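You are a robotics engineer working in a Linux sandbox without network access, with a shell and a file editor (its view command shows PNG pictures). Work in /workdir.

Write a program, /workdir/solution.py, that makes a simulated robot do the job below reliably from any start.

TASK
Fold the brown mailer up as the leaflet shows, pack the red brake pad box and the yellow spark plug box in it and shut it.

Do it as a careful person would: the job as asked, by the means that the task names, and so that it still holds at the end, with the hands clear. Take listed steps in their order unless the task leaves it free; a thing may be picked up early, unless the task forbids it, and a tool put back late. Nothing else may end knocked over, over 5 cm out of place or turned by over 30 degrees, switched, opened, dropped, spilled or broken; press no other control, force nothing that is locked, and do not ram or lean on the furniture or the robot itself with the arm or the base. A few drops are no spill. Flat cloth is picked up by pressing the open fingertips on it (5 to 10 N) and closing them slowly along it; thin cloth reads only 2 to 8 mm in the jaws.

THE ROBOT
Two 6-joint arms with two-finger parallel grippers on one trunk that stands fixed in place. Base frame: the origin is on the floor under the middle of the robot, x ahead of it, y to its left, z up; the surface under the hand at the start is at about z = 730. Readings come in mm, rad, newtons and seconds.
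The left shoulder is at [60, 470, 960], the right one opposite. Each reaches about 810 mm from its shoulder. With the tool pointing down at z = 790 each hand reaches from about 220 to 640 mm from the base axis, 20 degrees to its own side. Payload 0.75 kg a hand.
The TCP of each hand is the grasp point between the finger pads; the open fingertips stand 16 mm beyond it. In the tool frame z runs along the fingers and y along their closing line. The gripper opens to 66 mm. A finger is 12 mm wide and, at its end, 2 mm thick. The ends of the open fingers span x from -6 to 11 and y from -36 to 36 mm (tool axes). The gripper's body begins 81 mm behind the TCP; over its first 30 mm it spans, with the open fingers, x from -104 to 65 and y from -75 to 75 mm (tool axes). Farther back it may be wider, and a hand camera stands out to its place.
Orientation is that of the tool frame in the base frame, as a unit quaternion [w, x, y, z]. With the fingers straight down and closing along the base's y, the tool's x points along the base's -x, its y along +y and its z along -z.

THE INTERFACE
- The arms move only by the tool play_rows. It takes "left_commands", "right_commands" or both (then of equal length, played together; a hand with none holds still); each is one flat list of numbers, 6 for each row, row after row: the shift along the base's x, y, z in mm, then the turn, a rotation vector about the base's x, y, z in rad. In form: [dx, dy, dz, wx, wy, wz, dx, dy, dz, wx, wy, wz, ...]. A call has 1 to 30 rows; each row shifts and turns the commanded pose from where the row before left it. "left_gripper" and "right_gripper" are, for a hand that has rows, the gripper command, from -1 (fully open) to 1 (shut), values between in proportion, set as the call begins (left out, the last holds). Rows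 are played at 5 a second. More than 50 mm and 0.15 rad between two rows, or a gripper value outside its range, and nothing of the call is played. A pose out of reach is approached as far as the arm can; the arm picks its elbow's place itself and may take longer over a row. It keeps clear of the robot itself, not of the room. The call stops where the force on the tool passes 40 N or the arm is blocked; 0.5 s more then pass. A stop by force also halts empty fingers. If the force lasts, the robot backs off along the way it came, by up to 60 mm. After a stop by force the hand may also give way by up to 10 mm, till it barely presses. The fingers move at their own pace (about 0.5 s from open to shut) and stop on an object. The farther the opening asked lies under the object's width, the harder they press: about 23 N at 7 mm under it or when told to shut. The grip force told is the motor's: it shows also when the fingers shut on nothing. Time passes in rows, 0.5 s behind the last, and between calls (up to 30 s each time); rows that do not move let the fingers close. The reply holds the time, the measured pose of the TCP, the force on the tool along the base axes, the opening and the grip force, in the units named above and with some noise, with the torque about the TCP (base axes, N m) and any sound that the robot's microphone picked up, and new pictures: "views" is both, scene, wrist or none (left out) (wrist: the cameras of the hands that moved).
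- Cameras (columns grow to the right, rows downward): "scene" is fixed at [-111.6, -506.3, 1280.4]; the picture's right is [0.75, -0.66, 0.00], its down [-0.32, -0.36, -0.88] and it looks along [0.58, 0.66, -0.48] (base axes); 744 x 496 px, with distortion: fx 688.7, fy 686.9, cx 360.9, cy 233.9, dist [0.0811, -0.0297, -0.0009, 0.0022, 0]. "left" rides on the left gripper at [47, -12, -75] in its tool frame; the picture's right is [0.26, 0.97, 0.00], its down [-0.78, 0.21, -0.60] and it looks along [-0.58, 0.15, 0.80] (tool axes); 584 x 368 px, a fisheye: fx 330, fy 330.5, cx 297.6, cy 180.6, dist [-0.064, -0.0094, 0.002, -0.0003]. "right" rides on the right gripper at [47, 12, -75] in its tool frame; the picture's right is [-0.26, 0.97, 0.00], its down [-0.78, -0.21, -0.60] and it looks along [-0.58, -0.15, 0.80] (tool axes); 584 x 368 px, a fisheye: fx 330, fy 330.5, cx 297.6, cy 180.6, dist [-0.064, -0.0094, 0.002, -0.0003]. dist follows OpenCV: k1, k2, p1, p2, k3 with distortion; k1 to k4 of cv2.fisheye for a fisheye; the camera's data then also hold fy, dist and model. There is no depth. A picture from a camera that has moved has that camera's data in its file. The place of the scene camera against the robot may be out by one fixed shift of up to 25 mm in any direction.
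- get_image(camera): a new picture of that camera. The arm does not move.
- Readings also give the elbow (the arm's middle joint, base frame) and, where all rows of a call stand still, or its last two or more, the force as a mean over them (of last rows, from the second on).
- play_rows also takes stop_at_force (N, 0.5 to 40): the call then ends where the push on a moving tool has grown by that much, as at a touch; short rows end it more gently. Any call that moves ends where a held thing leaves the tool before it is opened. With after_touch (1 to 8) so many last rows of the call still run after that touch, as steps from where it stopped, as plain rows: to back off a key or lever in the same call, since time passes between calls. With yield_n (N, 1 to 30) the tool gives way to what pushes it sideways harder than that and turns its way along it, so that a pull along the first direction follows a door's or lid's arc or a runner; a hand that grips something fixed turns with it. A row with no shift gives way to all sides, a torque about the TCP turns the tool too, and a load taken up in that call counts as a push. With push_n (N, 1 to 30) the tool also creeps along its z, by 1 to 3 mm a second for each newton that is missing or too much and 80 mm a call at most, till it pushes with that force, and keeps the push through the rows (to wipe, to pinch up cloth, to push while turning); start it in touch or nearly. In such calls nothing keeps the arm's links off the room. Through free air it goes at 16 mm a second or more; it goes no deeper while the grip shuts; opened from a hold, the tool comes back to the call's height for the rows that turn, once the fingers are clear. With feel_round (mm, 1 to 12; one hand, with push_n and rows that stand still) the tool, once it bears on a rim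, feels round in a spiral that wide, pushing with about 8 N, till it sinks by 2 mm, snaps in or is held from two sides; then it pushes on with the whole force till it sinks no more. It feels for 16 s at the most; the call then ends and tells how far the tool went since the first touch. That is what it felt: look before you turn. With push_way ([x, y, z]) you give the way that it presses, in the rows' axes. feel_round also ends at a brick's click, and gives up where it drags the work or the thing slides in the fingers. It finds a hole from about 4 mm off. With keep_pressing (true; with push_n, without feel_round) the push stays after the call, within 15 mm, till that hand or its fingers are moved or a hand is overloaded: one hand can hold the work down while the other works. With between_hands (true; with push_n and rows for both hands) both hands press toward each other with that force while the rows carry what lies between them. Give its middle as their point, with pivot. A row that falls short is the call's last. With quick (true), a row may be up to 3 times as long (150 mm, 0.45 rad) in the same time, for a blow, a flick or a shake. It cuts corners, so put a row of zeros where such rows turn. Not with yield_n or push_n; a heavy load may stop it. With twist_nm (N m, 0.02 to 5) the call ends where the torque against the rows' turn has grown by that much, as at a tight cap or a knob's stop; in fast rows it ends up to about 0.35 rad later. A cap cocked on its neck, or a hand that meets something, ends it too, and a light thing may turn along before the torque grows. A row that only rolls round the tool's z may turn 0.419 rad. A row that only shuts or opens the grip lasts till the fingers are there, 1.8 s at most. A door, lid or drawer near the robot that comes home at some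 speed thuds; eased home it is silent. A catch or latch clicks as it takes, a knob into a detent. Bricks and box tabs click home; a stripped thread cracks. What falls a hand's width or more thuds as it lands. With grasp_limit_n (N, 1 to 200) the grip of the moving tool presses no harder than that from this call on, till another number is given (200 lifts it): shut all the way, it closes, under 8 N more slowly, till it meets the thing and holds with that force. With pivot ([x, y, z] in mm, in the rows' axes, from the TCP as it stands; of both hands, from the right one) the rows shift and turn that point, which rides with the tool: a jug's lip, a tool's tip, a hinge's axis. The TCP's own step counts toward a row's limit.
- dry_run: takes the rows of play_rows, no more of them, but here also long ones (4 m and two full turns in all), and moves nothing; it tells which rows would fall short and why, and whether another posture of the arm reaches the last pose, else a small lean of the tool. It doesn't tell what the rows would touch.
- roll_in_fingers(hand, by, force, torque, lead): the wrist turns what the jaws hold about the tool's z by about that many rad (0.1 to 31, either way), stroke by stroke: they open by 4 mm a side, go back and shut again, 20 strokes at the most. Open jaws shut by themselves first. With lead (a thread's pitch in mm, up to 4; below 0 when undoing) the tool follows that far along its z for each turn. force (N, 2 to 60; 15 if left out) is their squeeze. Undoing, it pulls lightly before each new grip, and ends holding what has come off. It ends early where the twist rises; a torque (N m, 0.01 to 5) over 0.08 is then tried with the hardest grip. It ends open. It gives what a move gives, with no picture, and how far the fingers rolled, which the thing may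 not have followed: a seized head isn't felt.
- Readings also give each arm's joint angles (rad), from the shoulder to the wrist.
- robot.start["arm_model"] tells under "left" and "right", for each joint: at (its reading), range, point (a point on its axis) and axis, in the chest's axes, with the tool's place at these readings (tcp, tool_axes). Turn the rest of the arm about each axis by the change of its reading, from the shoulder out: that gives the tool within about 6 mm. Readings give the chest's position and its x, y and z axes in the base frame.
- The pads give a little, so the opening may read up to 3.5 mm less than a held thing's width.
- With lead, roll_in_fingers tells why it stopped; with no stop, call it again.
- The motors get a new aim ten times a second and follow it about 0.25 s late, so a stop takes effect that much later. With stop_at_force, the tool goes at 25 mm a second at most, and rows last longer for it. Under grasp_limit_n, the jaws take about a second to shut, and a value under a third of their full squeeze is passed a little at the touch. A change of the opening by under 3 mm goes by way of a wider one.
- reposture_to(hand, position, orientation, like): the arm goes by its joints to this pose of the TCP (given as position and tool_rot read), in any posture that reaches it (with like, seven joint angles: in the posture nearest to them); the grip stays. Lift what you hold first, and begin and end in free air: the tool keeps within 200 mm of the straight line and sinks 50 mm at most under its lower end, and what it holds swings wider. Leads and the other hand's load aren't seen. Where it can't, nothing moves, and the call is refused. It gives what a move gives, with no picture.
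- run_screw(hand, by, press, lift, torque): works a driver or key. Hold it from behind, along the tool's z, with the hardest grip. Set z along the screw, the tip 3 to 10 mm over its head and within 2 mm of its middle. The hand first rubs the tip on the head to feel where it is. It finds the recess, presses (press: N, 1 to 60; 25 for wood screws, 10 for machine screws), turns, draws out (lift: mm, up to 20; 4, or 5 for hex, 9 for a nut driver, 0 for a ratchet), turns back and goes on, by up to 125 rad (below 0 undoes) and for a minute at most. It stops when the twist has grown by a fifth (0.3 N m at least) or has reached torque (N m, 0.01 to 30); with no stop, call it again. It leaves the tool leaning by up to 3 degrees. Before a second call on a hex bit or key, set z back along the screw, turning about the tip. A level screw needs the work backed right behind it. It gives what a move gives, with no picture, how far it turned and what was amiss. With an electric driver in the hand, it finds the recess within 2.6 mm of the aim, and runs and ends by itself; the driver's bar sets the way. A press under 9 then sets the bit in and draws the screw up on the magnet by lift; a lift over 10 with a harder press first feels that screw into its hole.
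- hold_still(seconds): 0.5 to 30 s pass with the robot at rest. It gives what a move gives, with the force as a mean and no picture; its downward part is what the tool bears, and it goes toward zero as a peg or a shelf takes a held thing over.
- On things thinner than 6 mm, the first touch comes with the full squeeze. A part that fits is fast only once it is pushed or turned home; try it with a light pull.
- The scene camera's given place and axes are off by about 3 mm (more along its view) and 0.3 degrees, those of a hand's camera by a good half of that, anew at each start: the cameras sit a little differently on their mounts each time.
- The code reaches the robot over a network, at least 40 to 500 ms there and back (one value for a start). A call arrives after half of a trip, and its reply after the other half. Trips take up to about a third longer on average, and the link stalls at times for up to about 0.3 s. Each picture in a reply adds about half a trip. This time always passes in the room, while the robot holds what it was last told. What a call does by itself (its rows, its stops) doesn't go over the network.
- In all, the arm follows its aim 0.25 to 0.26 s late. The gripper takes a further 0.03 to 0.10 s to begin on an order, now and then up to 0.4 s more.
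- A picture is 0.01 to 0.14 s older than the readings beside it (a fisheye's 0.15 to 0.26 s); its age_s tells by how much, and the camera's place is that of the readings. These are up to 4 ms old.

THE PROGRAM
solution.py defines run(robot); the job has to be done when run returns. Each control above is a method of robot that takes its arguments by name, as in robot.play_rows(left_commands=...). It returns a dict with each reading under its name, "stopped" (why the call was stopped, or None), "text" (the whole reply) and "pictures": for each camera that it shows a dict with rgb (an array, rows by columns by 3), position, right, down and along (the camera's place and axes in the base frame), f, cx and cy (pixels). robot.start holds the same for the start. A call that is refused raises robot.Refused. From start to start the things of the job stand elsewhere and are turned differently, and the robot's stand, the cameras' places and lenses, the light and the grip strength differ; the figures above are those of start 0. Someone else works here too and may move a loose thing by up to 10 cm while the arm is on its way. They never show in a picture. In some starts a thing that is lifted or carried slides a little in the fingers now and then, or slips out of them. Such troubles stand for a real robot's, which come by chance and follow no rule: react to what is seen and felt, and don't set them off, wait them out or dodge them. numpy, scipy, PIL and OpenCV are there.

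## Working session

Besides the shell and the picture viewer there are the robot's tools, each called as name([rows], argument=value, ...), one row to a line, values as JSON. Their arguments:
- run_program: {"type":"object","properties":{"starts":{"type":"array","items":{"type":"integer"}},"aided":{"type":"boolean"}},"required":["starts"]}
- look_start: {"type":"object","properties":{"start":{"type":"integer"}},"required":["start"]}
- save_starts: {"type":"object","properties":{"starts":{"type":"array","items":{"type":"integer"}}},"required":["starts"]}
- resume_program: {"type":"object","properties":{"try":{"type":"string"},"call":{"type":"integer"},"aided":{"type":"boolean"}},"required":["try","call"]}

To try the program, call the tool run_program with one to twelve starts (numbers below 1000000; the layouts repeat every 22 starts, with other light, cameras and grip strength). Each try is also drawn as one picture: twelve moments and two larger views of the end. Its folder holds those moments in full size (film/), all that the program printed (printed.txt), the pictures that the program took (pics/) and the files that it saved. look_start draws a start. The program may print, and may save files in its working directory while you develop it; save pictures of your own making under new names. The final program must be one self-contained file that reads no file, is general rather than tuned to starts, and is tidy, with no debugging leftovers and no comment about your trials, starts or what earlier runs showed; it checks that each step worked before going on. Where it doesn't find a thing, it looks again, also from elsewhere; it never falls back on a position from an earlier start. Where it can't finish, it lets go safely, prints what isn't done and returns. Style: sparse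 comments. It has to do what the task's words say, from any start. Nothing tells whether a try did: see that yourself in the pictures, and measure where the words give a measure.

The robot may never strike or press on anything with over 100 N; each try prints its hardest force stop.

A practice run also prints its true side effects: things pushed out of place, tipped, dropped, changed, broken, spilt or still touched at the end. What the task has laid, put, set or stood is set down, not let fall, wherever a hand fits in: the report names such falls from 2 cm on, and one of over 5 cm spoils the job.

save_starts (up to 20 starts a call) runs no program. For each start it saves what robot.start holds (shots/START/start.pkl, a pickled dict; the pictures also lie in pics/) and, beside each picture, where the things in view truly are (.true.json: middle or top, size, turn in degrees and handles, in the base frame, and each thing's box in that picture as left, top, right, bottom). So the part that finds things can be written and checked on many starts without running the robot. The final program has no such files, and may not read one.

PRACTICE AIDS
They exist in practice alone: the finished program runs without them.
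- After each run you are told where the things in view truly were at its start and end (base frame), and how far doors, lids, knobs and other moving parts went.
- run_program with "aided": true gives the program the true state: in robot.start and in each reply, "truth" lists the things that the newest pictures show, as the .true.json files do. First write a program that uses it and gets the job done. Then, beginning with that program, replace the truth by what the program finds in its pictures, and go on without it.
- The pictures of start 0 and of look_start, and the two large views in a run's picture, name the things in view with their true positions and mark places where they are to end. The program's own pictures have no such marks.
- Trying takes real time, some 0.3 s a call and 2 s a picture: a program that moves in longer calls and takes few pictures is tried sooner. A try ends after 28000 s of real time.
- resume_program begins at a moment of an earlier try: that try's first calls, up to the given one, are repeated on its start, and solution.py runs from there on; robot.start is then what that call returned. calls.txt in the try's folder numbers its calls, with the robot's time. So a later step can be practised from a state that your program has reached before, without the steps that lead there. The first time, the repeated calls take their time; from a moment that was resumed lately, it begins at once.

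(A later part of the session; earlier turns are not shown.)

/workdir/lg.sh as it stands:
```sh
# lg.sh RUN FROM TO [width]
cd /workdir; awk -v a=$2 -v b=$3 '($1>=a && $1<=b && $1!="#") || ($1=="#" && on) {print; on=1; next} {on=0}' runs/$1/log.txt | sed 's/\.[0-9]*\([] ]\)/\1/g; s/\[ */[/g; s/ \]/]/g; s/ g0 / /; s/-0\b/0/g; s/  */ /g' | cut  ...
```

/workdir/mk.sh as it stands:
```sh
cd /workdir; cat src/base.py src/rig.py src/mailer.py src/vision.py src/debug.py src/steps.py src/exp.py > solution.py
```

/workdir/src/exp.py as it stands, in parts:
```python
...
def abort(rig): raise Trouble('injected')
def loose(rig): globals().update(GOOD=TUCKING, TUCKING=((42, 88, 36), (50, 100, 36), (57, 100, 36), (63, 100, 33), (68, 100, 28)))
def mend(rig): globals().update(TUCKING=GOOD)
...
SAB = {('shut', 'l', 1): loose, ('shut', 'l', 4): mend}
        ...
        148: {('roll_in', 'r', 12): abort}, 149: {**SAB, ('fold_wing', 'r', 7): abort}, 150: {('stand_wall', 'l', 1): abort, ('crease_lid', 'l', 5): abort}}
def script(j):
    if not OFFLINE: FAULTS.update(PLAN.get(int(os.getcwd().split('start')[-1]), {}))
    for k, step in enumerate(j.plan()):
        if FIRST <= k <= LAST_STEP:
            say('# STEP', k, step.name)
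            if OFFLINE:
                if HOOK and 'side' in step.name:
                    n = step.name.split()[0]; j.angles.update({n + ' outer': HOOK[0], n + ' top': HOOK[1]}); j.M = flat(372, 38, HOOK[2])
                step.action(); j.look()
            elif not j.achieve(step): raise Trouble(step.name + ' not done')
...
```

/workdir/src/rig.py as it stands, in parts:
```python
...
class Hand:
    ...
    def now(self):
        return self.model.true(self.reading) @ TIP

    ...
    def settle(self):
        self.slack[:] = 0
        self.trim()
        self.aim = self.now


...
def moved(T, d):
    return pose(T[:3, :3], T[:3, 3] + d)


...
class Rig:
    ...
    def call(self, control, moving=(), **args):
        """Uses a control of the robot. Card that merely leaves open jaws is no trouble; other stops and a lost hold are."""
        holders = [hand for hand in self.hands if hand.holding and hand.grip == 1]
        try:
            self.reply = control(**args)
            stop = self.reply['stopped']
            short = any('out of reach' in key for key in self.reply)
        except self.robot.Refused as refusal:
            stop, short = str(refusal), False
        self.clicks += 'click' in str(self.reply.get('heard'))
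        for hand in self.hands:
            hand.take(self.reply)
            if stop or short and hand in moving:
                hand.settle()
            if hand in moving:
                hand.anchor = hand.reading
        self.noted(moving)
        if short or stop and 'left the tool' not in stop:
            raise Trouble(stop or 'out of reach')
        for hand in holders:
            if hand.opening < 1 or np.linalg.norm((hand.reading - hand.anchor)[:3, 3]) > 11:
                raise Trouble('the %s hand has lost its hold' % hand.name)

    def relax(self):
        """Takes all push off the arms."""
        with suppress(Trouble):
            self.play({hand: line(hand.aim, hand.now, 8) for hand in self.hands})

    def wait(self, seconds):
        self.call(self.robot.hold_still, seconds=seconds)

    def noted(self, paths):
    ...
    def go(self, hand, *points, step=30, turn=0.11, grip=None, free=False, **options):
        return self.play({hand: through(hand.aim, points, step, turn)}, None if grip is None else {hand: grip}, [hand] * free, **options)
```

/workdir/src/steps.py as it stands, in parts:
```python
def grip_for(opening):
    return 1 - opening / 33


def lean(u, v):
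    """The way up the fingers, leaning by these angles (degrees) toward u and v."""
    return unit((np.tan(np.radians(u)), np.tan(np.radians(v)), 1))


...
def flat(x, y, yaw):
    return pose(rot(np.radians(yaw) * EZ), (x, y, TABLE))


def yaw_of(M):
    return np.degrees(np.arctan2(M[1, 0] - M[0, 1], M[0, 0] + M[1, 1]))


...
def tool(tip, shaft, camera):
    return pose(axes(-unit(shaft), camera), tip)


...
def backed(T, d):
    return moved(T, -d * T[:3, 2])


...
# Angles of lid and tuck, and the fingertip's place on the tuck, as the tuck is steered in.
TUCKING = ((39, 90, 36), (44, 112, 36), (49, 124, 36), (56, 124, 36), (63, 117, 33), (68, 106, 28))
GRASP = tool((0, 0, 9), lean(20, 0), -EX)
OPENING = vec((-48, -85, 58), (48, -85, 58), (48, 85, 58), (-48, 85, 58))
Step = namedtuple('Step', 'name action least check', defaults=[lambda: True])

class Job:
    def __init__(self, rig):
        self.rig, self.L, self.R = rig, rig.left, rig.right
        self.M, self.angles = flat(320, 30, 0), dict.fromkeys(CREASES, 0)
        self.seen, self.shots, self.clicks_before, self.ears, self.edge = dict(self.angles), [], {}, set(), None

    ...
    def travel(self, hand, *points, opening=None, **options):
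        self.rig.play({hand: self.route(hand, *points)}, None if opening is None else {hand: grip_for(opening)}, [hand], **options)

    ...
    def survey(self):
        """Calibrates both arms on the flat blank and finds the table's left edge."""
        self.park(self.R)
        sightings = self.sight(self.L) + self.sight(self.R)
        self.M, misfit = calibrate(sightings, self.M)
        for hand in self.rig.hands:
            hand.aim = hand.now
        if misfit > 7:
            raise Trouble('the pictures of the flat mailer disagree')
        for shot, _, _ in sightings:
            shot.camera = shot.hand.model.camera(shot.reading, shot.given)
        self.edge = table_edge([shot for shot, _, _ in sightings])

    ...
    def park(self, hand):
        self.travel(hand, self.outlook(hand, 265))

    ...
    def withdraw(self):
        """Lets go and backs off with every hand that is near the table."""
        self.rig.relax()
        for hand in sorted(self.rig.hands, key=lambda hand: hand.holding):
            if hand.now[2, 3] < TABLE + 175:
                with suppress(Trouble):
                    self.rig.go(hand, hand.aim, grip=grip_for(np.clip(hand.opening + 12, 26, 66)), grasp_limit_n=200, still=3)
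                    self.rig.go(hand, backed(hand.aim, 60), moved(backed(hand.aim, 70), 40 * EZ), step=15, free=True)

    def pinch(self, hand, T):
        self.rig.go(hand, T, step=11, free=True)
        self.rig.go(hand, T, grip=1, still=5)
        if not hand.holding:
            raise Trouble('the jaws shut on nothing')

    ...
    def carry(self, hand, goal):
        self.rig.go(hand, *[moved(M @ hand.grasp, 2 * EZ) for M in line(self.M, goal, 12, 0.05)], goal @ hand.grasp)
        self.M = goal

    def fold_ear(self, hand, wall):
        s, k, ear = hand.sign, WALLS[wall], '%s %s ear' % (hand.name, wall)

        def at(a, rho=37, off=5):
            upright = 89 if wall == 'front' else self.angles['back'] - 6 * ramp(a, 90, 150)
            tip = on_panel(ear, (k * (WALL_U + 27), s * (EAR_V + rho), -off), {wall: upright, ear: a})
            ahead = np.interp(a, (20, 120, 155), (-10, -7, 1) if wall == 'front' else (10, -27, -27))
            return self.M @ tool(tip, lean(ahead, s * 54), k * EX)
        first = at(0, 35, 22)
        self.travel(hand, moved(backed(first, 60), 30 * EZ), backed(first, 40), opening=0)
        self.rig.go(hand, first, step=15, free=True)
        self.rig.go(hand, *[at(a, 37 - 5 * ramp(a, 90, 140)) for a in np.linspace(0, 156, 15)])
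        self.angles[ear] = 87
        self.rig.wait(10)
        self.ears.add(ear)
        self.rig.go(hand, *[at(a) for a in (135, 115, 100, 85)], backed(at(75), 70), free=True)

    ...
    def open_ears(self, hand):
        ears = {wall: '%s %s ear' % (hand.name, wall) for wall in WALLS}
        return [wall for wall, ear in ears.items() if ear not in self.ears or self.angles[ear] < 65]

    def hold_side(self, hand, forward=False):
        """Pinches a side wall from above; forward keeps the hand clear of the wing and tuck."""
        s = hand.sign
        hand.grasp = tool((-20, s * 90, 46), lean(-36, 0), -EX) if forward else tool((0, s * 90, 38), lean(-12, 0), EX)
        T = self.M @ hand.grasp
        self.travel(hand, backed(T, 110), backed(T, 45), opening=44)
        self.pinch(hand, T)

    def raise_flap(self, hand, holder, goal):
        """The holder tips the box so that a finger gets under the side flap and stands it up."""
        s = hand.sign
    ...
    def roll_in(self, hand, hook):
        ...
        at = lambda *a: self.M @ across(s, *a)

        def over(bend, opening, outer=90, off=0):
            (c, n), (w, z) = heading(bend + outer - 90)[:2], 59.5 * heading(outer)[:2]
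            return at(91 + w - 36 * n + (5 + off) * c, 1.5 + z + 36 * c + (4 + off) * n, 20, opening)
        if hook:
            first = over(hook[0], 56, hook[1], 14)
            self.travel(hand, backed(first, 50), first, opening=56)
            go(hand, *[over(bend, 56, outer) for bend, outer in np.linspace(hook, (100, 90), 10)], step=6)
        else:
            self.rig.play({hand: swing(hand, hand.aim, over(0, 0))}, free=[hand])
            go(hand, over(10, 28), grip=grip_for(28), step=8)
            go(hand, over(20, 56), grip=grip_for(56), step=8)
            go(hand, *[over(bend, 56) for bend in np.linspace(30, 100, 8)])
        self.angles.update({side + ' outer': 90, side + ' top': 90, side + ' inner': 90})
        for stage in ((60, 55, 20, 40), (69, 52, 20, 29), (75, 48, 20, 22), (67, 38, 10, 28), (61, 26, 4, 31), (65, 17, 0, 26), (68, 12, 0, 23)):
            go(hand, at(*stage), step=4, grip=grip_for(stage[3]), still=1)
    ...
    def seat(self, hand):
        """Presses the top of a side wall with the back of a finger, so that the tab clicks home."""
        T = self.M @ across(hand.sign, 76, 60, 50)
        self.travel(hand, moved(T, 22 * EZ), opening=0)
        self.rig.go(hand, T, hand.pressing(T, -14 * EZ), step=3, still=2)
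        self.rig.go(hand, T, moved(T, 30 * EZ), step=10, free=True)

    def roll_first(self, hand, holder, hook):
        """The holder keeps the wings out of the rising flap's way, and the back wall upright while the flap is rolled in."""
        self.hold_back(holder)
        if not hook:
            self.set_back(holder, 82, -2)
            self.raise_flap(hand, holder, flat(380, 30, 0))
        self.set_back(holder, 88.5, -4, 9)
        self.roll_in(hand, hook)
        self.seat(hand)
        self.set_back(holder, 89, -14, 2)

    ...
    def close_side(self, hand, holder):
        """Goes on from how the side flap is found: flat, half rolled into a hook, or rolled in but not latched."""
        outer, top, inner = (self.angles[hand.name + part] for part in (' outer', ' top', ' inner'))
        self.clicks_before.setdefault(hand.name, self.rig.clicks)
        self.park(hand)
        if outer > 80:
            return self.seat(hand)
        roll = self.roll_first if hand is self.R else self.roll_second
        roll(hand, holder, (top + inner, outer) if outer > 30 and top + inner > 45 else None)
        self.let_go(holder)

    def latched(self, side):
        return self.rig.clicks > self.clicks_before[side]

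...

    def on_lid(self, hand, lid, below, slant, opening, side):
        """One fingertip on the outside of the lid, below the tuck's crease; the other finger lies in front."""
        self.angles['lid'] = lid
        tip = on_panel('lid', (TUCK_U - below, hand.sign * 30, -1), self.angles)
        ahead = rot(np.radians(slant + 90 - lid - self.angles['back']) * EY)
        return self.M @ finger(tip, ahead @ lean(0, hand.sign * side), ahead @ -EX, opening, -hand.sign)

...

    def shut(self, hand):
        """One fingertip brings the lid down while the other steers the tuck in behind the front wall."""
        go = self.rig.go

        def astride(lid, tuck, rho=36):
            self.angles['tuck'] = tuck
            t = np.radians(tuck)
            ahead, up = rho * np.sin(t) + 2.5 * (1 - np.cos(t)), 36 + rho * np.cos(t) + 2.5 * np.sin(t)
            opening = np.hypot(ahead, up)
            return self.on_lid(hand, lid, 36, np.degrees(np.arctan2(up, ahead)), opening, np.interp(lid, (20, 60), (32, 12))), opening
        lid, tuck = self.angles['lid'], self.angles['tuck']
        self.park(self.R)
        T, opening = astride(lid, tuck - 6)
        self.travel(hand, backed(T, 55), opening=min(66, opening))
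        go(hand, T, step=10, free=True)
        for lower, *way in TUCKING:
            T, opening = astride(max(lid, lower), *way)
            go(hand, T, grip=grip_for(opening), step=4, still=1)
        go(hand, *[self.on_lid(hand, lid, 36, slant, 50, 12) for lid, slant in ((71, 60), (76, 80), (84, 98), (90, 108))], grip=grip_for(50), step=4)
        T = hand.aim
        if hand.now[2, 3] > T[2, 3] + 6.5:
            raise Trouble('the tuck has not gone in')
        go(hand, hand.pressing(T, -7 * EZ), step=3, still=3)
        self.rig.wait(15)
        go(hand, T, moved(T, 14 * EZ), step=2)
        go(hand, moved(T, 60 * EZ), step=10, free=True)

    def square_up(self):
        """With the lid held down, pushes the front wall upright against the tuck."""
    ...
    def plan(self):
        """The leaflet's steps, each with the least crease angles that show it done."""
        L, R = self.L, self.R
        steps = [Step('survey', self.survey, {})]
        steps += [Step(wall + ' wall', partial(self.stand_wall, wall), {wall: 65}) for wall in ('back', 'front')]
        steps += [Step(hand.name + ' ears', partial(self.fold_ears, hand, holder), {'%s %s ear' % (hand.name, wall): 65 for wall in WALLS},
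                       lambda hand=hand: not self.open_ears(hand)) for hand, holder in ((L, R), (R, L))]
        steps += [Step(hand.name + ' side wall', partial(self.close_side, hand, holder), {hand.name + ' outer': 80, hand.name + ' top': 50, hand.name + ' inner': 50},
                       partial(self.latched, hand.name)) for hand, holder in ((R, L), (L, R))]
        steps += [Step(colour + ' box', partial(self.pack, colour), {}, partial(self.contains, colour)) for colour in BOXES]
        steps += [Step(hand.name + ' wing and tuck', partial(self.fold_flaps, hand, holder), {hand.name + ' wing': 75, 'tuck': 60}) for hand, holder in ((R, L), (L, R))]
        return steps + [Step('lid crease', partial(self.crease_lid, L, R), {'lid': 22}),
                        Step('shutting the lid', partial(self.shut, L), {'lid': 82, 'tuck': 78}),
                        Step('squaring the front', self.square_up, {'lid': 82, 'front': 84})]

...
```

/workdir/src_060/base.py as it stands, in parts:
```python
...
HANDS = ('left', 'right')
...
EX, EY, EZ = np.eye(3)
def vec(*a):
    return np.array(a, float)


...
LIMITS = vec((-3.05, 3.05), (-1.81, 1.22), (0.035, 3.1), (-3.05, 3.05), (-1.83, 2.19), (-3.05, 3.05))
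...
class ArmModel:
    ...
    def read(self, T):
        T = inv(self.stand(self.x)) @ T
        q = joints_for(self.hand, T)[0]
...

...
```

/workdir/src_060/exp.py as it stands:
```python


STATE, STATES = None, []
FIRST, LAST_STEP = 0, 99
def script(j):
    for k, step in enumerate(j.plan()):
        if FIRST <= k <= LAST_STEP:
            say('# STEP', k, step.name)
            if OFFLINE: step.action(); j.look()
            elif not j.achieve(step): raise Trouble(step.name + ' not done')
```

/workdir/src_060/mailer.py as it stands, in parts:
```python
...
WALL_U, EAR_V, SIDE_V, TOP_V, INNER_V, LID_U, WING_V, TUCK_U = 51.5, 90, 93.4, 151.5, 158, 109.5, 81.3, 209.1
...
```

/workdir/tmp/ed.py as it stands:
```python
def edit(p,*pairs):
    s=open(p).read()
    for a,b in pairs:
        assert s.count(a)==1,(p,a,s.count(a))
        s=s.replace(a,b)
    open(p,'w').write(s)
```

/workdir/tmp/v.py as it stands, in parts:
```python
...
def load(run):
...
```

```bash
cd /workdir && sh lg.sh 062_start148 153 170 150 | grep -v " look [lr]"; echo; grep "roll_in r" runs/062_start139/log.txt | tail -9 | sed 's/\.[0-9]*\([] ]\)/\1/g' | cut -c1-130; grep " seat r" runs/062_start139/log.txt | sed 's/\.[0-9]*\([] ]\)/\1/g' | cut -c1-130; echo;  grep "trouble the right" -B8 -A6 runs/062_start142/log.txt | sed 's/\.[0-9]*\([] ]\)/\1/g' | cut -c1-150; echo; grep "trouble stopped" -B7 -A6 runs/062_start133/log.txt | sed 's/\.[0-9]*\([] ]\)/\1/g' | cut -c1-150
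```

```text
153 roll_in r [0 -90 10] d[15 16 27] F[2 3 12] o9 g10 heard:click M333,30,731 -4 t0 ri=99 rt=81
154 roll_in r [0 -90 14] d[4 0 4] F[-1 1 -10] o9 g9 M335,29,734 -3 t2 lid=0
155 roll_in r [3 -84 24] d[8 7 13] F[0 1 -6] o26 M335,30,734 -3 t2 ri=98
156 roll_in r [-13 -85 90] d[6 6 12] F[3 5 -5] o26 
# trouble the right hand is held up
157 relax l [53 70 67] d[1 0 0] F[0 0 -3] o2 g33 | r [-7 -79 103] d[7 7 13] F[0 0 -6] o26 M336,30,734 -3 t1
158 withdraw r [-7 -79 104] d[7 7 14] F[2 5 -5] o38 M337,30,735 -4 t1
159 withdraw r [-26 -81 211] d[6 6 13] F[0 1 -6] o38 M338,30,735 -4 t1
160 withdraw l [55 71 70] d[4 0 3] F[-1 0 -3] o26 M339,29,731 -3 t0
161 withdraw l [54 136 132] d[2 0 -2] F[8 -3 -6] o26 
# trouble the right hand is held up
164 relax l [-34 172 188] d[0 0 -1] F[1 -1 4] o66 | r [-21 -167 214] d[7 5 12] F[-5 -8 -3] o66 g0 
# trouble the right hand is held up
167 relax l [-32 172 190] d[0 0 0] F[2 -1 -1] o66 | r [-20 -167 213] d[7 5 11] F[-5 -8 -1] o66 g0 
# TROUBLE right side wall not done

135 roll_in r [ -3 -78 32] d[3 2 7] F[ -3 -10 6] o32 g2  M371,41,731 -4 t0 F=86 rfe=92 ri=40 ro=90 rt=98
136 roll_in r [ -4 -81 23] d[3 3 6] F[ 0 -1 5] o26 g2  M372,43,731 -4 t0 B=91 rfe=90 ri=57 ro=89
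137 roll_in r [ -4 -82 19] d[3 3 8] F[1 0 7] o24 g2  ri=61 ro=90
138 roll_in r [ -4 -89 21] d[2 4 7] F[ 5 10 -1] o8 g24  ri=110 rt=70
139 roll_in r [ -4 -89 21] d[2 4 7] F[ 4 9 -3] o8 g24  
140 roll_in r [-10 -90 3] d[12 18 23] F[ 7 12 13] o9 g8  heard:click M371,42,731 -4 t0 F=84 ri=98 rt=83
141 roll_in r [-11 -90 3] d[0 0 0] F[-2 -4 -6] o9 g8  M371,42,732 -4 t0
142 roll_in r [-10 -87 5] d[1 2 2] F[ 3 5 -5] o26 g0  ri=97
143 roll_in r [-26 -89 72] d[-1 2 0] F[ 5 12 -5] o26 g0  M372,42,732 -4 t0
144 seat r [-65 -85 128] d[-1 -1 1] F[ 7 8 -4] o0 g24  M371,42,732 -4 t0
145 seat r [ -7 -81 84] d[-1 0 3] F[-4 -5 4] o0 g24  
146 seat r [ -6 -80 58] d[ 6 17 26] F[ 4 10 17] o0 g24  M371,42,731 -4 t0 ri=87 rt=92
147 seat r [ -7 -81 88] d[ 0 0 -1] F[ 4 7 -8] o0 g24  M371,41,732 -4 t0

198 approach r [ 152 -284 67] d[0 2 4] F[2 2 4] o66 g0  
# find_box (array([ 497.1, -265.8,  139 ]), (70, 46, 22))
199 pack r [ 152 -289 47] d[-1 -2 -2] F[-1 0 4] o62 g0  
200 pack r [ 152 -289 6] d[-1 -2 -2] F[-7 -6 4] o62 g0  
201 pack r [ 154 -287 6] d[ 1 0 -2] F[ 7 6 -1] o46 g17  
202 pack r [ 153 -287 90 ] d[ 0 0 -4] F[ 1 0 -7] o46 g18  
203 pack r [ 43 -197 143] d[0 0 0] F[ 8 9 -2] o10 g0 stopped in row 7 (right hand): the held thing left the tool; the commanded  heard:thud 
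204 pack l [-30 263 188] d[ 0 -1 -2] F[-5 2 0] o66 g0 | r [-29 -50 134] d[-11 -14 24] F[ -3 -14 0] o0 g24  
# trouble the right hand is held up
205 relax l [-29 263 187] d[ 1 0 -1] F[-4 2 2] o66 g0 | r [-33 -47 137] d[-3 2 3] F[ 4 17 -2] o0 g24  
206 withdraw r [-33 -48 138] d[-3 2 4] F[ 1 2 -4] o26 g0  
207 withdraw r [-57 -40 245] d[-4 1 6] F[ -3 -15 -5] o26 g0  
208 look l [-31 173 189] d[-2 -2 -1] F[-7 5 -2] o66 g0  
209 look r [ -29 -175 188] d[ 1 0 -2] F[ 7 10 1] o66 g0  
# track q0.90

160 roll_in r [ -1 -111 88 ] d[0 0 1] F[ 5 9 -4] o56 g0  ri=3 ro=65 rt=63
161 roll_in r [ 0 -72 68] d[ 1 11 19] F[-5 -7 18] o55 g0  M368,37,731 -5 t0 rbe=89 ri=5 ro=86 rt=70
162 roll_in r [ 1 -74 66] d[ 3 7 18] F[ -5 -11 17] o40 g2  M368,38,731 -5 t0 rbe=95 rfe=92 ri=4 ro=91 rt=68
163 roll_in r [ 3 -81 64] d[ 6 7 17] F[4 6 6] o29 g0  M369,40,731 -5 t0 rbe=89 rfe=90 ro=89 rt=70
164 roll_in r [ 3 -83 63] d[ 6 8 19] F[ 2 3 13] o22 g0  ro=90
165 roll_in r [ 4 -78 61] d[ 7 7 26] F[ -9 -19 27] o29 g2  rbe=106 rfe=96 rt=78
166 roll_in r [ 5 -76 61] d[0 0 0] F[4 8 3] o35 g1 stopped in row 4 (right hand): the force on the tool passed its limit at 40 M371,41,731 -5 t0 rbe=1
# trouble stopped in row 4 (right hand): the force on the tool passed 
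167 relax l [53 70 69] d[0 1 0] F[-2 1 0] o2 g25 | r [ 5 -77 61] d[1 0 0] F[2 4 0] o32 g1  M371,42,731 -5 t0 rbe=94 rfe=91
168 withdraw r [ 4 -77 62] d[0 0 1] F[3 5 2] o43 g0  M371,42,732 -5 t0 rbe=89 rfe=90 ri=6 ro=86 rt=83
169 withdraw r [-14 -89 163] d[-3 -3 -5] F[ 1 2 -6] o44 g0  M369,42,732 -5 t0 B=87 li=1 lid=-0 lt=1 ri=1 rt=51
170 withdraw l [55 70 68] d[ 0 0 -1] F[ 2 0 -2] o26 g0  M369,42,731 -5 t0 B=82
171 withdraw l [ 58 131 131] d[-3 -1 -4] F[ 9 -1 -6] o26 g0  M366,43,731 -3 t0
172 look l [-22 170 191] d[2 1 2] F[ 8 -6 0] o66 g0  rbe=85 ro=52
```

```bash
cd /workdir && cp -r src src_062 && python3 - <<'E'
import sys; sys.path.insert(0,'tmp')
from ed import edit
edit('src/rig.py',
("holders = [hand for hand in self.hands if hand.holding and hand.grip == 1]","held = {hand: hand.opening for hand in self.hands if hand.holding and hand.grip == 1}"),
("""        for hand in holders:
            if hand.opening < 1 or""","""        for hand, width in held.items():
            if hand.opening < max(1, width / 2 - 2) or"""),
("""for hand in self.hands})

    def wait""","""for hand in self.hands})
        for hand in self.hands:
            hand.settle()

    def wait"""))
edit('src/steps.py',
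("TUCKING = ((39, 90, 36), (44, 112, 36), (49, 124, 36), (56, 124, 36), (63, 117, 33), (68, 106, 28))","TUCKING = ((38, 90, 36), (42, 108, 36), (47, 120, 36), (54, 120, 36), (61, 118, 35), (68, 108, 29))"),
("self.clicks_before, self.ears, self.edge = dict","self.clicks_before, self.pressed, self.edge = dict"),
("self.ears.add(ear)","self.pressed.add(ear)"),("ear not in self.ears","ear not in self.pressed"),
("key=lambda hand: hand.holding):","key=lambda hand: (hand.holding, hand.now[2, 3])):"),
("np.clip(hand.opening + 12, 26, 66)","np.clip(hand.opening + 12, 38, 66)"),
("for bend, outer in np.linspace(hook, (100, 90), 10)], step=6)","for bend, outer in (*np.linspace(hook, (110, 62), 5), *np.linspace((108, 66), (100, 90), 6))], step=6)"),
("(top + inner, outer) if outer > 30","(min(top + inner, 100), outer) if outer > 30"),
("""        self.rig.go(hand, T, moved(T, 30 * EZ), step=10, free=True)
""","""        self.pressed.add(hand.name + ' top')
        self.rig.go(hand, T, moved(T, 30 * EZ), step=10, free=True)
"""),
("partial(self.latched, hand.name)) for","lambda side=hand.name: self.latched(side) and side + ' top' in self.pressed) for"),
("def on_lid(self, hand, lid, below, slant, opening, side):","def on_lid(self, hand, lid, slant, opening, side=12, off=0):"),
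("(TUCK_U - below, hand.sign * 30, -1)","(TUCK_U - 36, -20 * hand.sign, -1 - off)"),
("def shut(self, hand):","def shut(self, hand, backer):"),
('steers the tuck in behind the front wall."""','steers the tuck in; the backer keeps the box from sliding away."""'),
("""            t = np.radians(tuck)
            ahead, up = rho * np.sin(t) + 2.5 * (1 - np.cos(t)), 36""","""            t, off = np.radians(tuck), np.interp(lid, (54, 68), (4, 0))
            ahead, up = off + rho * np.sin(t) + 2.5 * (1 - np.cos(t)), 36"""),
("self.on_lid(hand, lid, 36, np.degrees(np.arctan2(up, ahead)), opening, np.interp(lid, (20, 60), (32, 12))), opening","self.on_lid(hand, lid, np.degrees(np.arctan2(up, ahead)), opening, np.interp(lid, (20, 60), (32, 12)), off), opening"),
("""        self.park(self.R)
        T, opening = astride(lid, tuck - 6)""","""        stop = self.M @ tool((57, 50 * backer.sign, 32), lean(29, 52 * backer.sign), -EX)
        clear = moved(stop, self.M[:3, :3] @ (12, 10 * backer.sign, 8))
        self.travel(backer, backed(clear, 70), clear, opening=0)
        go(backer, stop, step=5)
        T, opening = astride(lid, tuck - 6)"""),
("astride(max(lid, lower), *way)\n            go(hand, T, grip=grip_for(opening)","astride(max(lid - 3, lower), *way)\n            go(hand, T, grip=grip_for(opening)"),
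("self.on_lid(hand, lid, 36, slant, 50, 12)","self.on_lid(hand, lid, slant, 50)"),
("""        go(hand, moved(T, 60 * EZ), step=10, free=True)
""","""        go(hand, moved(T, 60 * EZ), step=10, free=True)
        go(backer, clear, backed(clear, 70), step=15, free=True)
"""),
("partial(self.shut, L)","partial(self.shut, L, R)"))
E
sh mk.sh; python3 tmp/off.py 1,12 | cut -c1-220; HOOK='(52,48,-9)' python3 tmp/off.py 1 | grep -i "roll" | cut -c1-220
```

```text
look<1405 [hands d405/d405 3 @1 x2] [hands d405/mount 17 @1 x2] [hands mount/d405 18 @1 x2]
drop_ear<978 [l limit2 4 @1 x1]
fold_ear<1059 [l d405/left_wing 4 @1 x2] [r d405/right_wing 4 @12 x2]
both<1100 [r d405/tuck -9 @1 x1]
roll_in<1159 [hands rail/rail 18 @1 x2]
pack<1405 [r rail/lid 0 @1 x2] [thing f/red br 7 @12 x1]
fold_wing<1269 [r rail/right_wing 4 @1 x2] [l rail/left_wing 4 @1 x2]
square_up<1405 [l wrist 14 @1 x2]
time 695
roll_in<1159 [l limit6 -5 @1 x1] [hands rail/rail 18 @1 x1]
```

```bash
cd /workdir && cat > tmp/marg.py <<'E'
# smallest joint margins (deg) per function and hand over runs
exec(open('/workdir/tmp/v.py').read())
W={}
for run in sorted(sum((glob.glob('/workdir/runs/%s_*'%a) for a in sys.argv[1:]),[])):
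    log=load(os.path.basename(run)); best={}
    for i,r in enumerate(log):
        if not i or 'where' not in r: continue
        for n in HANDS:
            if np.allclose(r[n+'_position'],log[i-1][n+'_position'],atol=2): continue
            q=np.delete(r[n+'_joint angles'],2); m=np.minimum(q-LIMITS[:,0],LIMITS[:,1]-q)*57.3
            k=r['where'],n[0],m.argmin()+1; best[k]=min(best.get(k,99),m.min())
    for k,v in best.items():
        if v<12: W.setdefault(k,[]).append(round(v))
for k,v in W.items(): print(k,sorted(v))
E
python3 tmp/marg.py 060 062; for s in 139 142 144 145 147 149 150 153; do grep -A1 -B1 "STEP [6-9]\|STEP 1[0-3]" runs/062_start$s/log.txt | grep "# M" | sed 's/# M \[ *\([0-9]*\)\.[0-9]* *\([0-9-]*\)\.[0-9]* *\([0-9-]*\)\..*/\1,\2,\3/' | tr '\n' ' '; echo; done
```

```text
('take_ear', 'l', np.int64(2)) [0, 5, 5, 6, 6, 6, 8, 8, 8, 9, 9, 10, 10, 10, 10, 10, 10, 10, 11, 12, 12, 12]
('approach', 'r', np.int64(6)) [9, 9, 9, 11]
('pack', 'r', np.int64(6)) [5, 7, 9, 9, 10, 10, 10, 11, 11, 11, 11]
('straighten', 'l', np.int64(2)) [7, 8, 9, 9, 9, 12]
('drop_ear', 'l', np.int64(2)) [6, 8, 8, 8, 8, 12]
('fold_ear', 'r', np.int64(6)) [8, 8, 9, 11, 11, 11, 11, 12, 12]
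('roll_in', 'l', np.int64(6)) [-2, -1, 3, 4, 5, 5, 9, 10, 10, 10, 10, 11, 11, 11]
('pack', 'r', np.int64(2)) [8, 8, 10, 10, 11, 11, 11, 11, 11, 11, 12, 12]
('fold_ear', 'r', np.int64(2)) [11, 11, 11, 12, 12, 12]
('look', 'l', np.int64(2)) [2]
('withdraw', 'l', np.int64(6)) [-1]
('withdraw', 'l', np.int64(2)) [7]
('park', 'l', np.int64(5)) [11]
('hold', 'r', np.int64(2)) [12]
367,42,-5 370,39,-6 368,37,-6 363,37,-6 365,35,-4 366,35,-6 364,30,-8 373,31,-11 
370,35,-5 372,35,-5 370,31,-4 363,30,-4 364,27,-2 364,28,-4 363,22,-7 362,24,-6 
351,47,-7 352,49,-8 352,49,-7 344,49,-7 345,49,-6 345,50,-8 340,47,-9 
369,39,-4 374,38,-5 374,38,-5 367,38,-6 368,38,-5 367,37,-6 367,35,-8 375,36,-10 
353,49,-9 354,47,-11 354,47,-10 350,47,-11 349,46,-10 347,43,-12 342,37,-13 
361,42,-7 361,40,-7 360,39,-6 353,38,-7 352,35,-7 351,32,-8 345,29,-10 342,31,-8 
360,42,-6 360,41,-7 359,40,-6 352,40,-7 353,37,-6 351,37,-8 351,35,-11 359,36,-13 
363,42,-6 361,41,-6 361,41,-6 357,48,-3 357,47,-1 358,45,-4 357,42,-5 
```

```bash
cd /workdir && python3 - <<'E'
import sys; sys.path.insert(0,'tmp')
from ed import edit
edit('src/steps.py',
("Step = namedtuple","MIDDLE = flat(378, 30, 4)\nStep = namedtuple"),
("""        self.travel(hand, backed(T, 110), backed(T, 45), opening=44)
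        self.pinch(hand, T)
""","""        self.travel(hand, backed(T, 110), backed(T, 45), opening=44)
        self.pinch(hand, T)
        if abs(yaw_of(self.M)) > 7 or np.linalg.norm((self.M - MIDDLE)[:2, 3]) > 45:
            self.carry(hand, MIDDLE)
"""),
('"""Pinches a side wall from above; forward keeps the hand clear of the wing and tuck."""','"""Pinches a side wall from above and brings a strayed box back; forward keeps the hand clear of wing and tuck."""'),
("self.raise_flap(hand, holder, flat(380, 30, 0))","self.raise_flap(hand, holder, MIDDLE)"),
("""        go(hand, moved(T, 60 * EZ), step=10, free=True)
        go(backer""","""        go(hand, moved(T, 60 * EZ), moved(T, vec(0, 120 * hand.sign, 90)), step=20, free=True)
        go(backer"""))
edit('src/exp.py',
(open('src/exp.py').read().split('PLAN = ')[1].split('\ndef script')[0],"""{155: {('roll_in', 'r', 7): abort}, 156: {('roll_in', 'l', 11): abort}, 161: SAB, 164: SAB, 167: {('roll_in', 'r', 12): abort}}"""),
("TUCKING=((42, 88, 36), (50, 100, 36), (57, 100, 36), (63, 100, 33), (68, 100, 28))","TUCKING=((42, 84, 36), (50, 90, 36), (57, 90, 36), (63, 90, 33), (68, 90, 28))"))
E
sh mk.sh; cat src/exp.py | head -12; python3 tmp/off.py 1,12 | cut -c1-220; HOOK='(52,48,-9)' python3 tmp/off.py 1 | grep -i "roll\|hold" | cut -c1-220; python3 tmp/smoke.py 161;  python3 tmp/smoke.py 2 0.02
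```

```text
STATE, STATES = None, []
FIRST, LAST_STEP = 0, 99
def abort(rig): raise Trouble('injected')
def loose(rig): globals().update(GOOD=TUCKING, TUCKING=((42, 84, 36), (50, 90, 36), (57, 90, 36), (63, 90, 33), (68, 90, 28)))
def mend(rig): globals().update(TUCKING=GOOD)
def drop(rig): rig.go(rig.right, rig.right.aim, grip=-1, still=3); raise Trouble('injected drop')
SAB = {('shut', 'l', 1): loose, ('shut', 'l', 4): mend}
PLAN = {155: {('roll_in', 'r', 7): abort}, 156: {('roll_in', 'l', 11): abort}, 161: SAB, 164: SAB, 167: {('roll_in', 'r', 12): abort}}
def script(j):
    if not OFFLINE: FAULTS.update(PLAN.get(int(os.getcwd().split('start')[-1]), {}))
drop_ear<979 [l limit2 4 @1 x1]
fold_ear<1060 [l d405/left_wing 4 @1 x2] [r d405/right_wing 4 @12 x2]
both<1103 [r rail/right_inner 4 @1 x1] [r d405/tuck -5 @1 x1]
roll_in<1162 [hands rail/rail 18 @1 x2]
pack<1406 [r rail/lid 0 @1 x2] [thing f/red br 7 @12 x1]
fold_wing<1272 [r rail/right_wing 4 @1 x2] [l rail/left_wing 4 @1 x2]
time 702
roll_in<1162 [hands rail/rail 18 @1 x1]
calls 302
left side wall: stopped in row 2: force
calls 306
```

run_program(starts=[154,155,156,157,159,161,162,164,166,167,168,173], aided=true)

```text
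start 154: the program ran to its end; ended at 1015 s after 337 calls; force stops 0; side effects: none; picture: runs/063_start154/film.png
truly, at the start (base frame, mm): brown mailer middle [326.0, 69.0, 731.0], turned -91.0 degrees; red brake pad box middle [545.0, -132.0, 741.0], turned -55.0 degrees; brown mailer inside top [330.0, 69.0, 733.0], turned -91.0 degrees; yellow spark plug box middle [529.0, -232.0, 741.0], turned 115.0 degrees; round orange lens middle [405.0, -300.0, 754.0], turned -90.0 degrees; round orange lens middle [305.0, -300.0, 754.0], turned -90.0 degrees; blue jet kit box middle [342.0, -197.0, 739.0], turned -74.0 degrees; brown mailer right inner wall middle [321.0, -117.0, 731.0], turned to -0.0 degrees (shut 90.0, open 0.0); brown mailer back wall middle [407.0, 67.0, 731.0], turned to -0.0 degrees (shut 90.0, open 0.0); brown mailer front wall middle [246.0, 71.0, 731.0], turned to 0.0 degrees (shut 90.0, open 0.0); brown mailer left outer wall middle [330.0, 192.0, 731.0], turned to -0.0 degrees (shut 90.0, open 0.0); brown mailer right wall top middle [322.0, -86.0, 731.0], turned to -0.0 degrees (shut 90.0, open 0.0); chrome reflector bowl middle [370.0, -385.0, 741.0], turned -90.0 degrees; brown mailer left back ear middle [408.0, 180.0, 731.0], turned to 0.0 degrees (shut 90.0, open 0.0); brown mailer left front ear middle [250.0, 184.0, 731.0], turned to -0.0 degrees (shut 90.0, open 0.0); brown mailer left wall top middle [330.0, 224.0, 731.0], turned to -0.0 degrees (shut 90.0, open 0.0)
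truly, at the end (base frame, mm): brown mailer right wall top middle [368.0, -63.0, 789.0], turned to 94.3 degrees (shut 90.0, open 0.0); brown mailer left wall top middle [374.0, 117.0, 789.0], turned to 93.4 degrees (shut 90.0, open 0.0); brown mailer right outer wall middle [368.0, -66.0, 761.0], turned to 89.5 degrees (shut 90.0, open 0.0); brown mailer right lid wing middle [369.0, -55.0, 766.0], turned to 90.7 degrees (shut 90.0, open 0.0); brown mailer left outer wall middle [374.0, 121.0, 761.0], turned to 89.5 degrees (shut 90.0, open 0.0); brown mailer right inner wall middle [368.0, -59.0, 761.0], turned to 85.0 degrees (shut 90.0, open 0.0); brown mailer left lid wing middle [375.0, 108.0, 766.0], turned to 92.2 degrees (shut 90.0, open 0.0); brown mailer left inner wall middle [374.0, 114.0, 761.0], turned to 85.9 degrees (shut 90.0, open 0.0); blue jet kit box middle [342.0, -197.0, 739.0], turned -74.0 degrees; brown mailer lid middle [371.0, 27.0, 787.0], turned to 91.6 degrees (shut 90.0, open 0.0); round orange lens middle [305.0, -300.0, 754.0], turned -90.0 degrees; round orange lens middle [405.0, -300.0, 754.0], turned -90.0 degrees; brown mailer front wall middle [319.0, 29.0, 760.0], turned to 89.4 degrees (shut 90.0, open 0.0); brown mailer tuck flap middle [322.0, 29.0, 759.0], turned to 87.9 degrees (shut 90.0, open 0.0); brown mailer back wall middle [422.0, 26.0, 761.0], turned to 91.0 degrees (shut 90.0, open 0.0); chrome reflector bowl middle [370.0, -385.0, 741.0], turned -90.0 degrees
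truly, parts that move: brown mailer right inner wall turns from 90 (shut) to 0 (open) degrees: -0 at the start, -0 to 109.5 on the way, 85 at the end; brown mailer back wall turns from 90 (shut) to 0 (open) degrees: -0 at the start, -0 to 141.5 on the way, 91 at the end; brown mailer front wall turns from 90 (shut) to 0 (open) degrees: 0 at the start, 0 to 141.4 on the way, 89.4 at the end; brown mailer left outer wall turns from 90 (shut) to 0 (open) degrees: -0 at the start, -0.2 to 90.4 on the way, 89.5 at the end; brown mailer right wall top turns from 90 (shut) to 0 (open) degrees: -0 at the start, -0 to 98.7 on the way, 94.3 at the end; brown mailer left back ear turns from 90 (shut) to 0 (open) degrees: 0 at the start, -15.5 to 150.1 on the way, 89.5 at the end; brown mailer left front ear turns from 90 (shut) to 0 (open) degrees: -0 at the start, -15.5 to 148.3 on the way, 89.4 at the end; brown mailer left wall top turns from 90 (shut) to 0 (open) degrees: -0 at the start, -0 to 98.4 on the way, 93.4 at the end

start 155: the program ran to its end; ended at 1089 s after 405 calls; force stops 0; side effects: none; picture: runs/063_start155/film.png
truly, at the start (base frame, mm): brown mailer middle [354.0, 38.0, 731.0], turned -57.0 degrees; red brake pad box middle [487.0, -222.0, 741.0], turned 158.0 degrees; brown mailer inside top [358.0, 41.0, 733.0], turned -57.0 degrees; yellow spark plug box middle [564.0, -140.0, 741.0], turned -109.0 degrees; brown mailer back wall middle [422.0, 82.0, 731.0], turned to -0.0 degrees (shut 90.0, open 0.0); brown mailer left outer wall middle [288.0, 141.0, 731.0], turned to -0.0 degrees (shut 90.0, open 0.0); brown mailer front wall middle [287.0, -5.0, 731.0], turned to 0.0 degrees (shut 90.0, open 0.0); brown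 mailer left back ear middle [359.0, 176.0, 731.0], turned to 0.0 degrees (shut 90.0, open 0.0); brown mailer left front ear middle [227.0, 90.0, 731.0], turned to -0.0 degrees (shut 90.0, open 0.0); brown mailer left wall top middle [270.0, 168.0, 731.0], turned to -0.0 degrees (shut 90.0, open 0.0); round orange lens middle [305.0, -300.0, 754.0], turned -90.0 degrees; round orange lens middle [405.0, -300.0, 754.0], turned -90.0 degrees; brown mailer left inner wall middle [253.0, 195.0, 731.0], turned to -0.0 degrees (shut 90.0, open 0.0); brown mailer lid middle [488.0, 125.0, 731.0], turned to -0.0 degrees (shut 90.0, open 0.0); brown mailer right outer wall middle [421.0, -64.0, 731.0], turned to -0.0 degrees (shut 90.0, open 0.0); brown mailer left lid wing middle [432.0, 212.0, 731.0], turned to 0.0 degrees (shut 90.0, open 0.0)
truly, at the end (base frame, mm): brown mailer middle [370.0, 26.0, 731.0], turned -98.0 degrees; red brake pad box middle [366.0, -15.0, 744.0], turned -97.0 degrees; brown mailer inside top [374.0, 26.0, 733.0], turned -98.0 degrees; yellow spark plug box middle [365.0, 66.0, 744.0], turned -8.0 degrees; brown mailer right lid wing middle [359.0, -56.0, 810.0], turned to 87.7 degrees (shut 90.0, open 0.0); brown mailer left lid wing middle [381.0, 107.0, 810.0], turned to 92.9 degrees (shut 90.0, open 0.0); brown mailer right wall top middle [358.0, -63.0, 789.0], turned to 93.1 degrees (shut 90.0, open 0.0); brown mailer left wall top middle [382.0, 116.0, 789.0], turned to 92.9 degrees (shut 90.0, open 0.0); brown mailer tuck flap middle [329.0, 32.0, 847.0], turned to 75.6 degrees (shut 90.0, open 0.0); brown mailer right front ear middle [327.0, -59.0, 761.0], turned to 89.4 degrees (shut 90.0, open 0.0); brown mailer right outer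 wall middle [358.0, -66.0, 761.0], turned to 89.5 degrees (shut 90.0, open 0.0); brown mailer left front ear middle [351.0, 120.0, 761.0], turned to 89.4 degrees (shut 90.0, open 0.0); blue jet kit box middle [323.0, -163.0, 739.0], turned -121.0 degrees; brown mailer left outer wall middle [383.0, 119.0, 761.0], turned to 89.5 degrees (shut 90.0, open 0.0); brown mailer left inner wall middle [382.0, 112.0, 761.0], turned to 86.4 degrees (shut 90.0, open 0.0); brown mailer lid middle [385.0, 24.0, 825.0], turned to 43.7 degrees (shut 90.0, open 0.0)
truly, parts that move: brown mailer back wall turns from 90 (shut) to 0 (open) degrees: -0 at the start, -0 to 141.7 on the way, 91.2 at the end; brown mailer left outer wall turns from 90 (shut) to 0 (open) degrees: -0 at the start, -0.2 to 90.5 on the way, 89.5 at the end; brown mailer front wall turns from 90 (shut) to 0 (open) degrees: 0 at the start, 0 to 140.9 on the way, 84.6 at the end; brown mailer left back ear turns from 90 (shut) to 0 (open) degrees: 0 at the start, -16.1 to 153.5 on the way, 89.5 at the end; brown mailer left front ear turns from 90 (shut) to 0 (open) degrees: -0 at the start, -15.2 to 152.1 on the way, 89.4 at the end; brown mailer left wall top turns from 90 (shut) to 0 (open) degrees: -0 at the start, -0.3 to 97 on the way, 92.9 at the end; brown mailer left inner wall turns from 90 (shut) to 0 (open) degrees: -0 at the start, -0.2 to 110.3 on the way, 86.4 at the end; brown mailer lid turns from 90 (shut) to 0 (open) degrees: -0 at the start, -6.6 to 73.2 on the way, 43.7 at the end
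right side wall: injected
shutting the lid: the tuck has not gone in
shutting the lid: the tuck has not gone in
shutting the lid: the tuck has not gone in
shutting the lid: the tuck has not gone in
trouble shutting the lid not done 406

start 156: the program ran to its end; ended at 1031 s after 355 calls; force stops 0; side effects: none; picture: runs/063_start156/film.png
truly, at the start (base frame, mm): brown mailer middle [372.0, 30.0, 731.0], turned -93.0 degrees; red brake pad box middle [545.0, -171.0, 741.0], turned -118.0 degrees; brown mailer inside top [376.0, 30.0, 733.0], turned -93.0 degrees; yellow spark plug box middle [484.0, -243.0, 741.0], turned -87.0 degrees; round orange lens middle [455.0, -300.0, 754.0], turned -90.0 degrees; round orange lens middle [355.0, -300.0, 754.0], turned -90.0 degrees; blue jet kit box middle [396.0, -232.0, 739.0], turned -94.0 degrees; brown mailer front wall middle [292.0, 35.0, 731.0], turned to 0.0 degrees (shut 90.0, open 0.0); brown mailer left outer wall middle [380.0, 152.0, 731.0], turned to -0.0 degrees (shut 90.0, open 0.0); brown mailer left front ear middle [300.0, 147.0, 731.0], turned to -0.0 degrees (shut 90.0, open 0.0); brown mailer back wall middle [453.0, 25.0, 731.0], turned to -0.0 degrees (shut 90.0, open 0.0); chrome reflector bowl middle [420.0, -385.0, 741.0], turned -90.0 degrees; brown mailer left wall top middle [382.0, 185.0, 731.0], turned to -0.0 degrees (shut 90.0, open 0.0); brown mailer left back ear middle [458.0, 138.0, 731.0], turned to 0.0 degrees (shut 90.0, open 0.0); brown mailer right inner wall middle [361.0, -156.0, 731.0], turned to -0.0 degrees (shut 90.0, open 0.0); brown mailer right front ear middle [286.0, -77.0, 731.0], turned to -0.0 degrees (shut 90.0, open 0.0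)
truly, at the end (base frame, mm): brown mailer left wall top middle [376.0, 115.0, 789.0], turned to 93.5 degrees (shut 90.0, open 0.0); brown mailer right wall top middle [354.0, -64.0, 789.0], turned to 94.1 degrees (shut 90.0, open 0.0); brown mailer left outer wall middle [377.0, 119.0, 761.0], turned to 89.5 degrees (shut 90.0, open 0.0); brown mailer left lid wing middle [378.0, 106.0, 766.0], turned to 92.7 degrees (shut 90.0, open 0.0); brown mailer left inner wall middle [376.0, 112.0, 761.0], turned to 85.7 degrees (shut 90.0, open 0.0); brown mailer right outer wall middle [353.0, -67.0, 761.0], turned to 89.5 degrees (shut 90.0, open 0.0); brown mailer right lid wing middle [357.0, -55.0, 766.0], turned to 91.7 degrees (shut 90.0, open 0.0); brown mailer right inner wall middle [354.0, -60.0, 761.0], turned to 85.2 degrees (shut 90.0, open 0.0); brown mailer lid middle [367.0, 26.0, 787.0], turned to 93.0 degrees (shut 90.0, open 0.0); blue jet kit box middle [396.0, -232.0, 739.0], turned -94.0 degrees; round orange lens middle [355.0, -300.0, 754.0], turned -90.0 degrees; brown mailer front wall middle [314.0, 32.0, 760.0], turned to 90.9 degrees (shut 90.0, open 0.0); brown mailer tuck flap middle [317.0, 32.0, 759.0], turned to 86.4 degrees (shut 90.0, open 0.0); brown mailer back wall middle [416.0, 19.0, 761.0], turned to 89.7 degrees (shut 90.0, open 0.0); round orange lens middle [453.0, -311.0, 754.0], turned -87.0 degrees; large white bulb middle [330.0, -417.0, 757.0], turned -90.0 degrees
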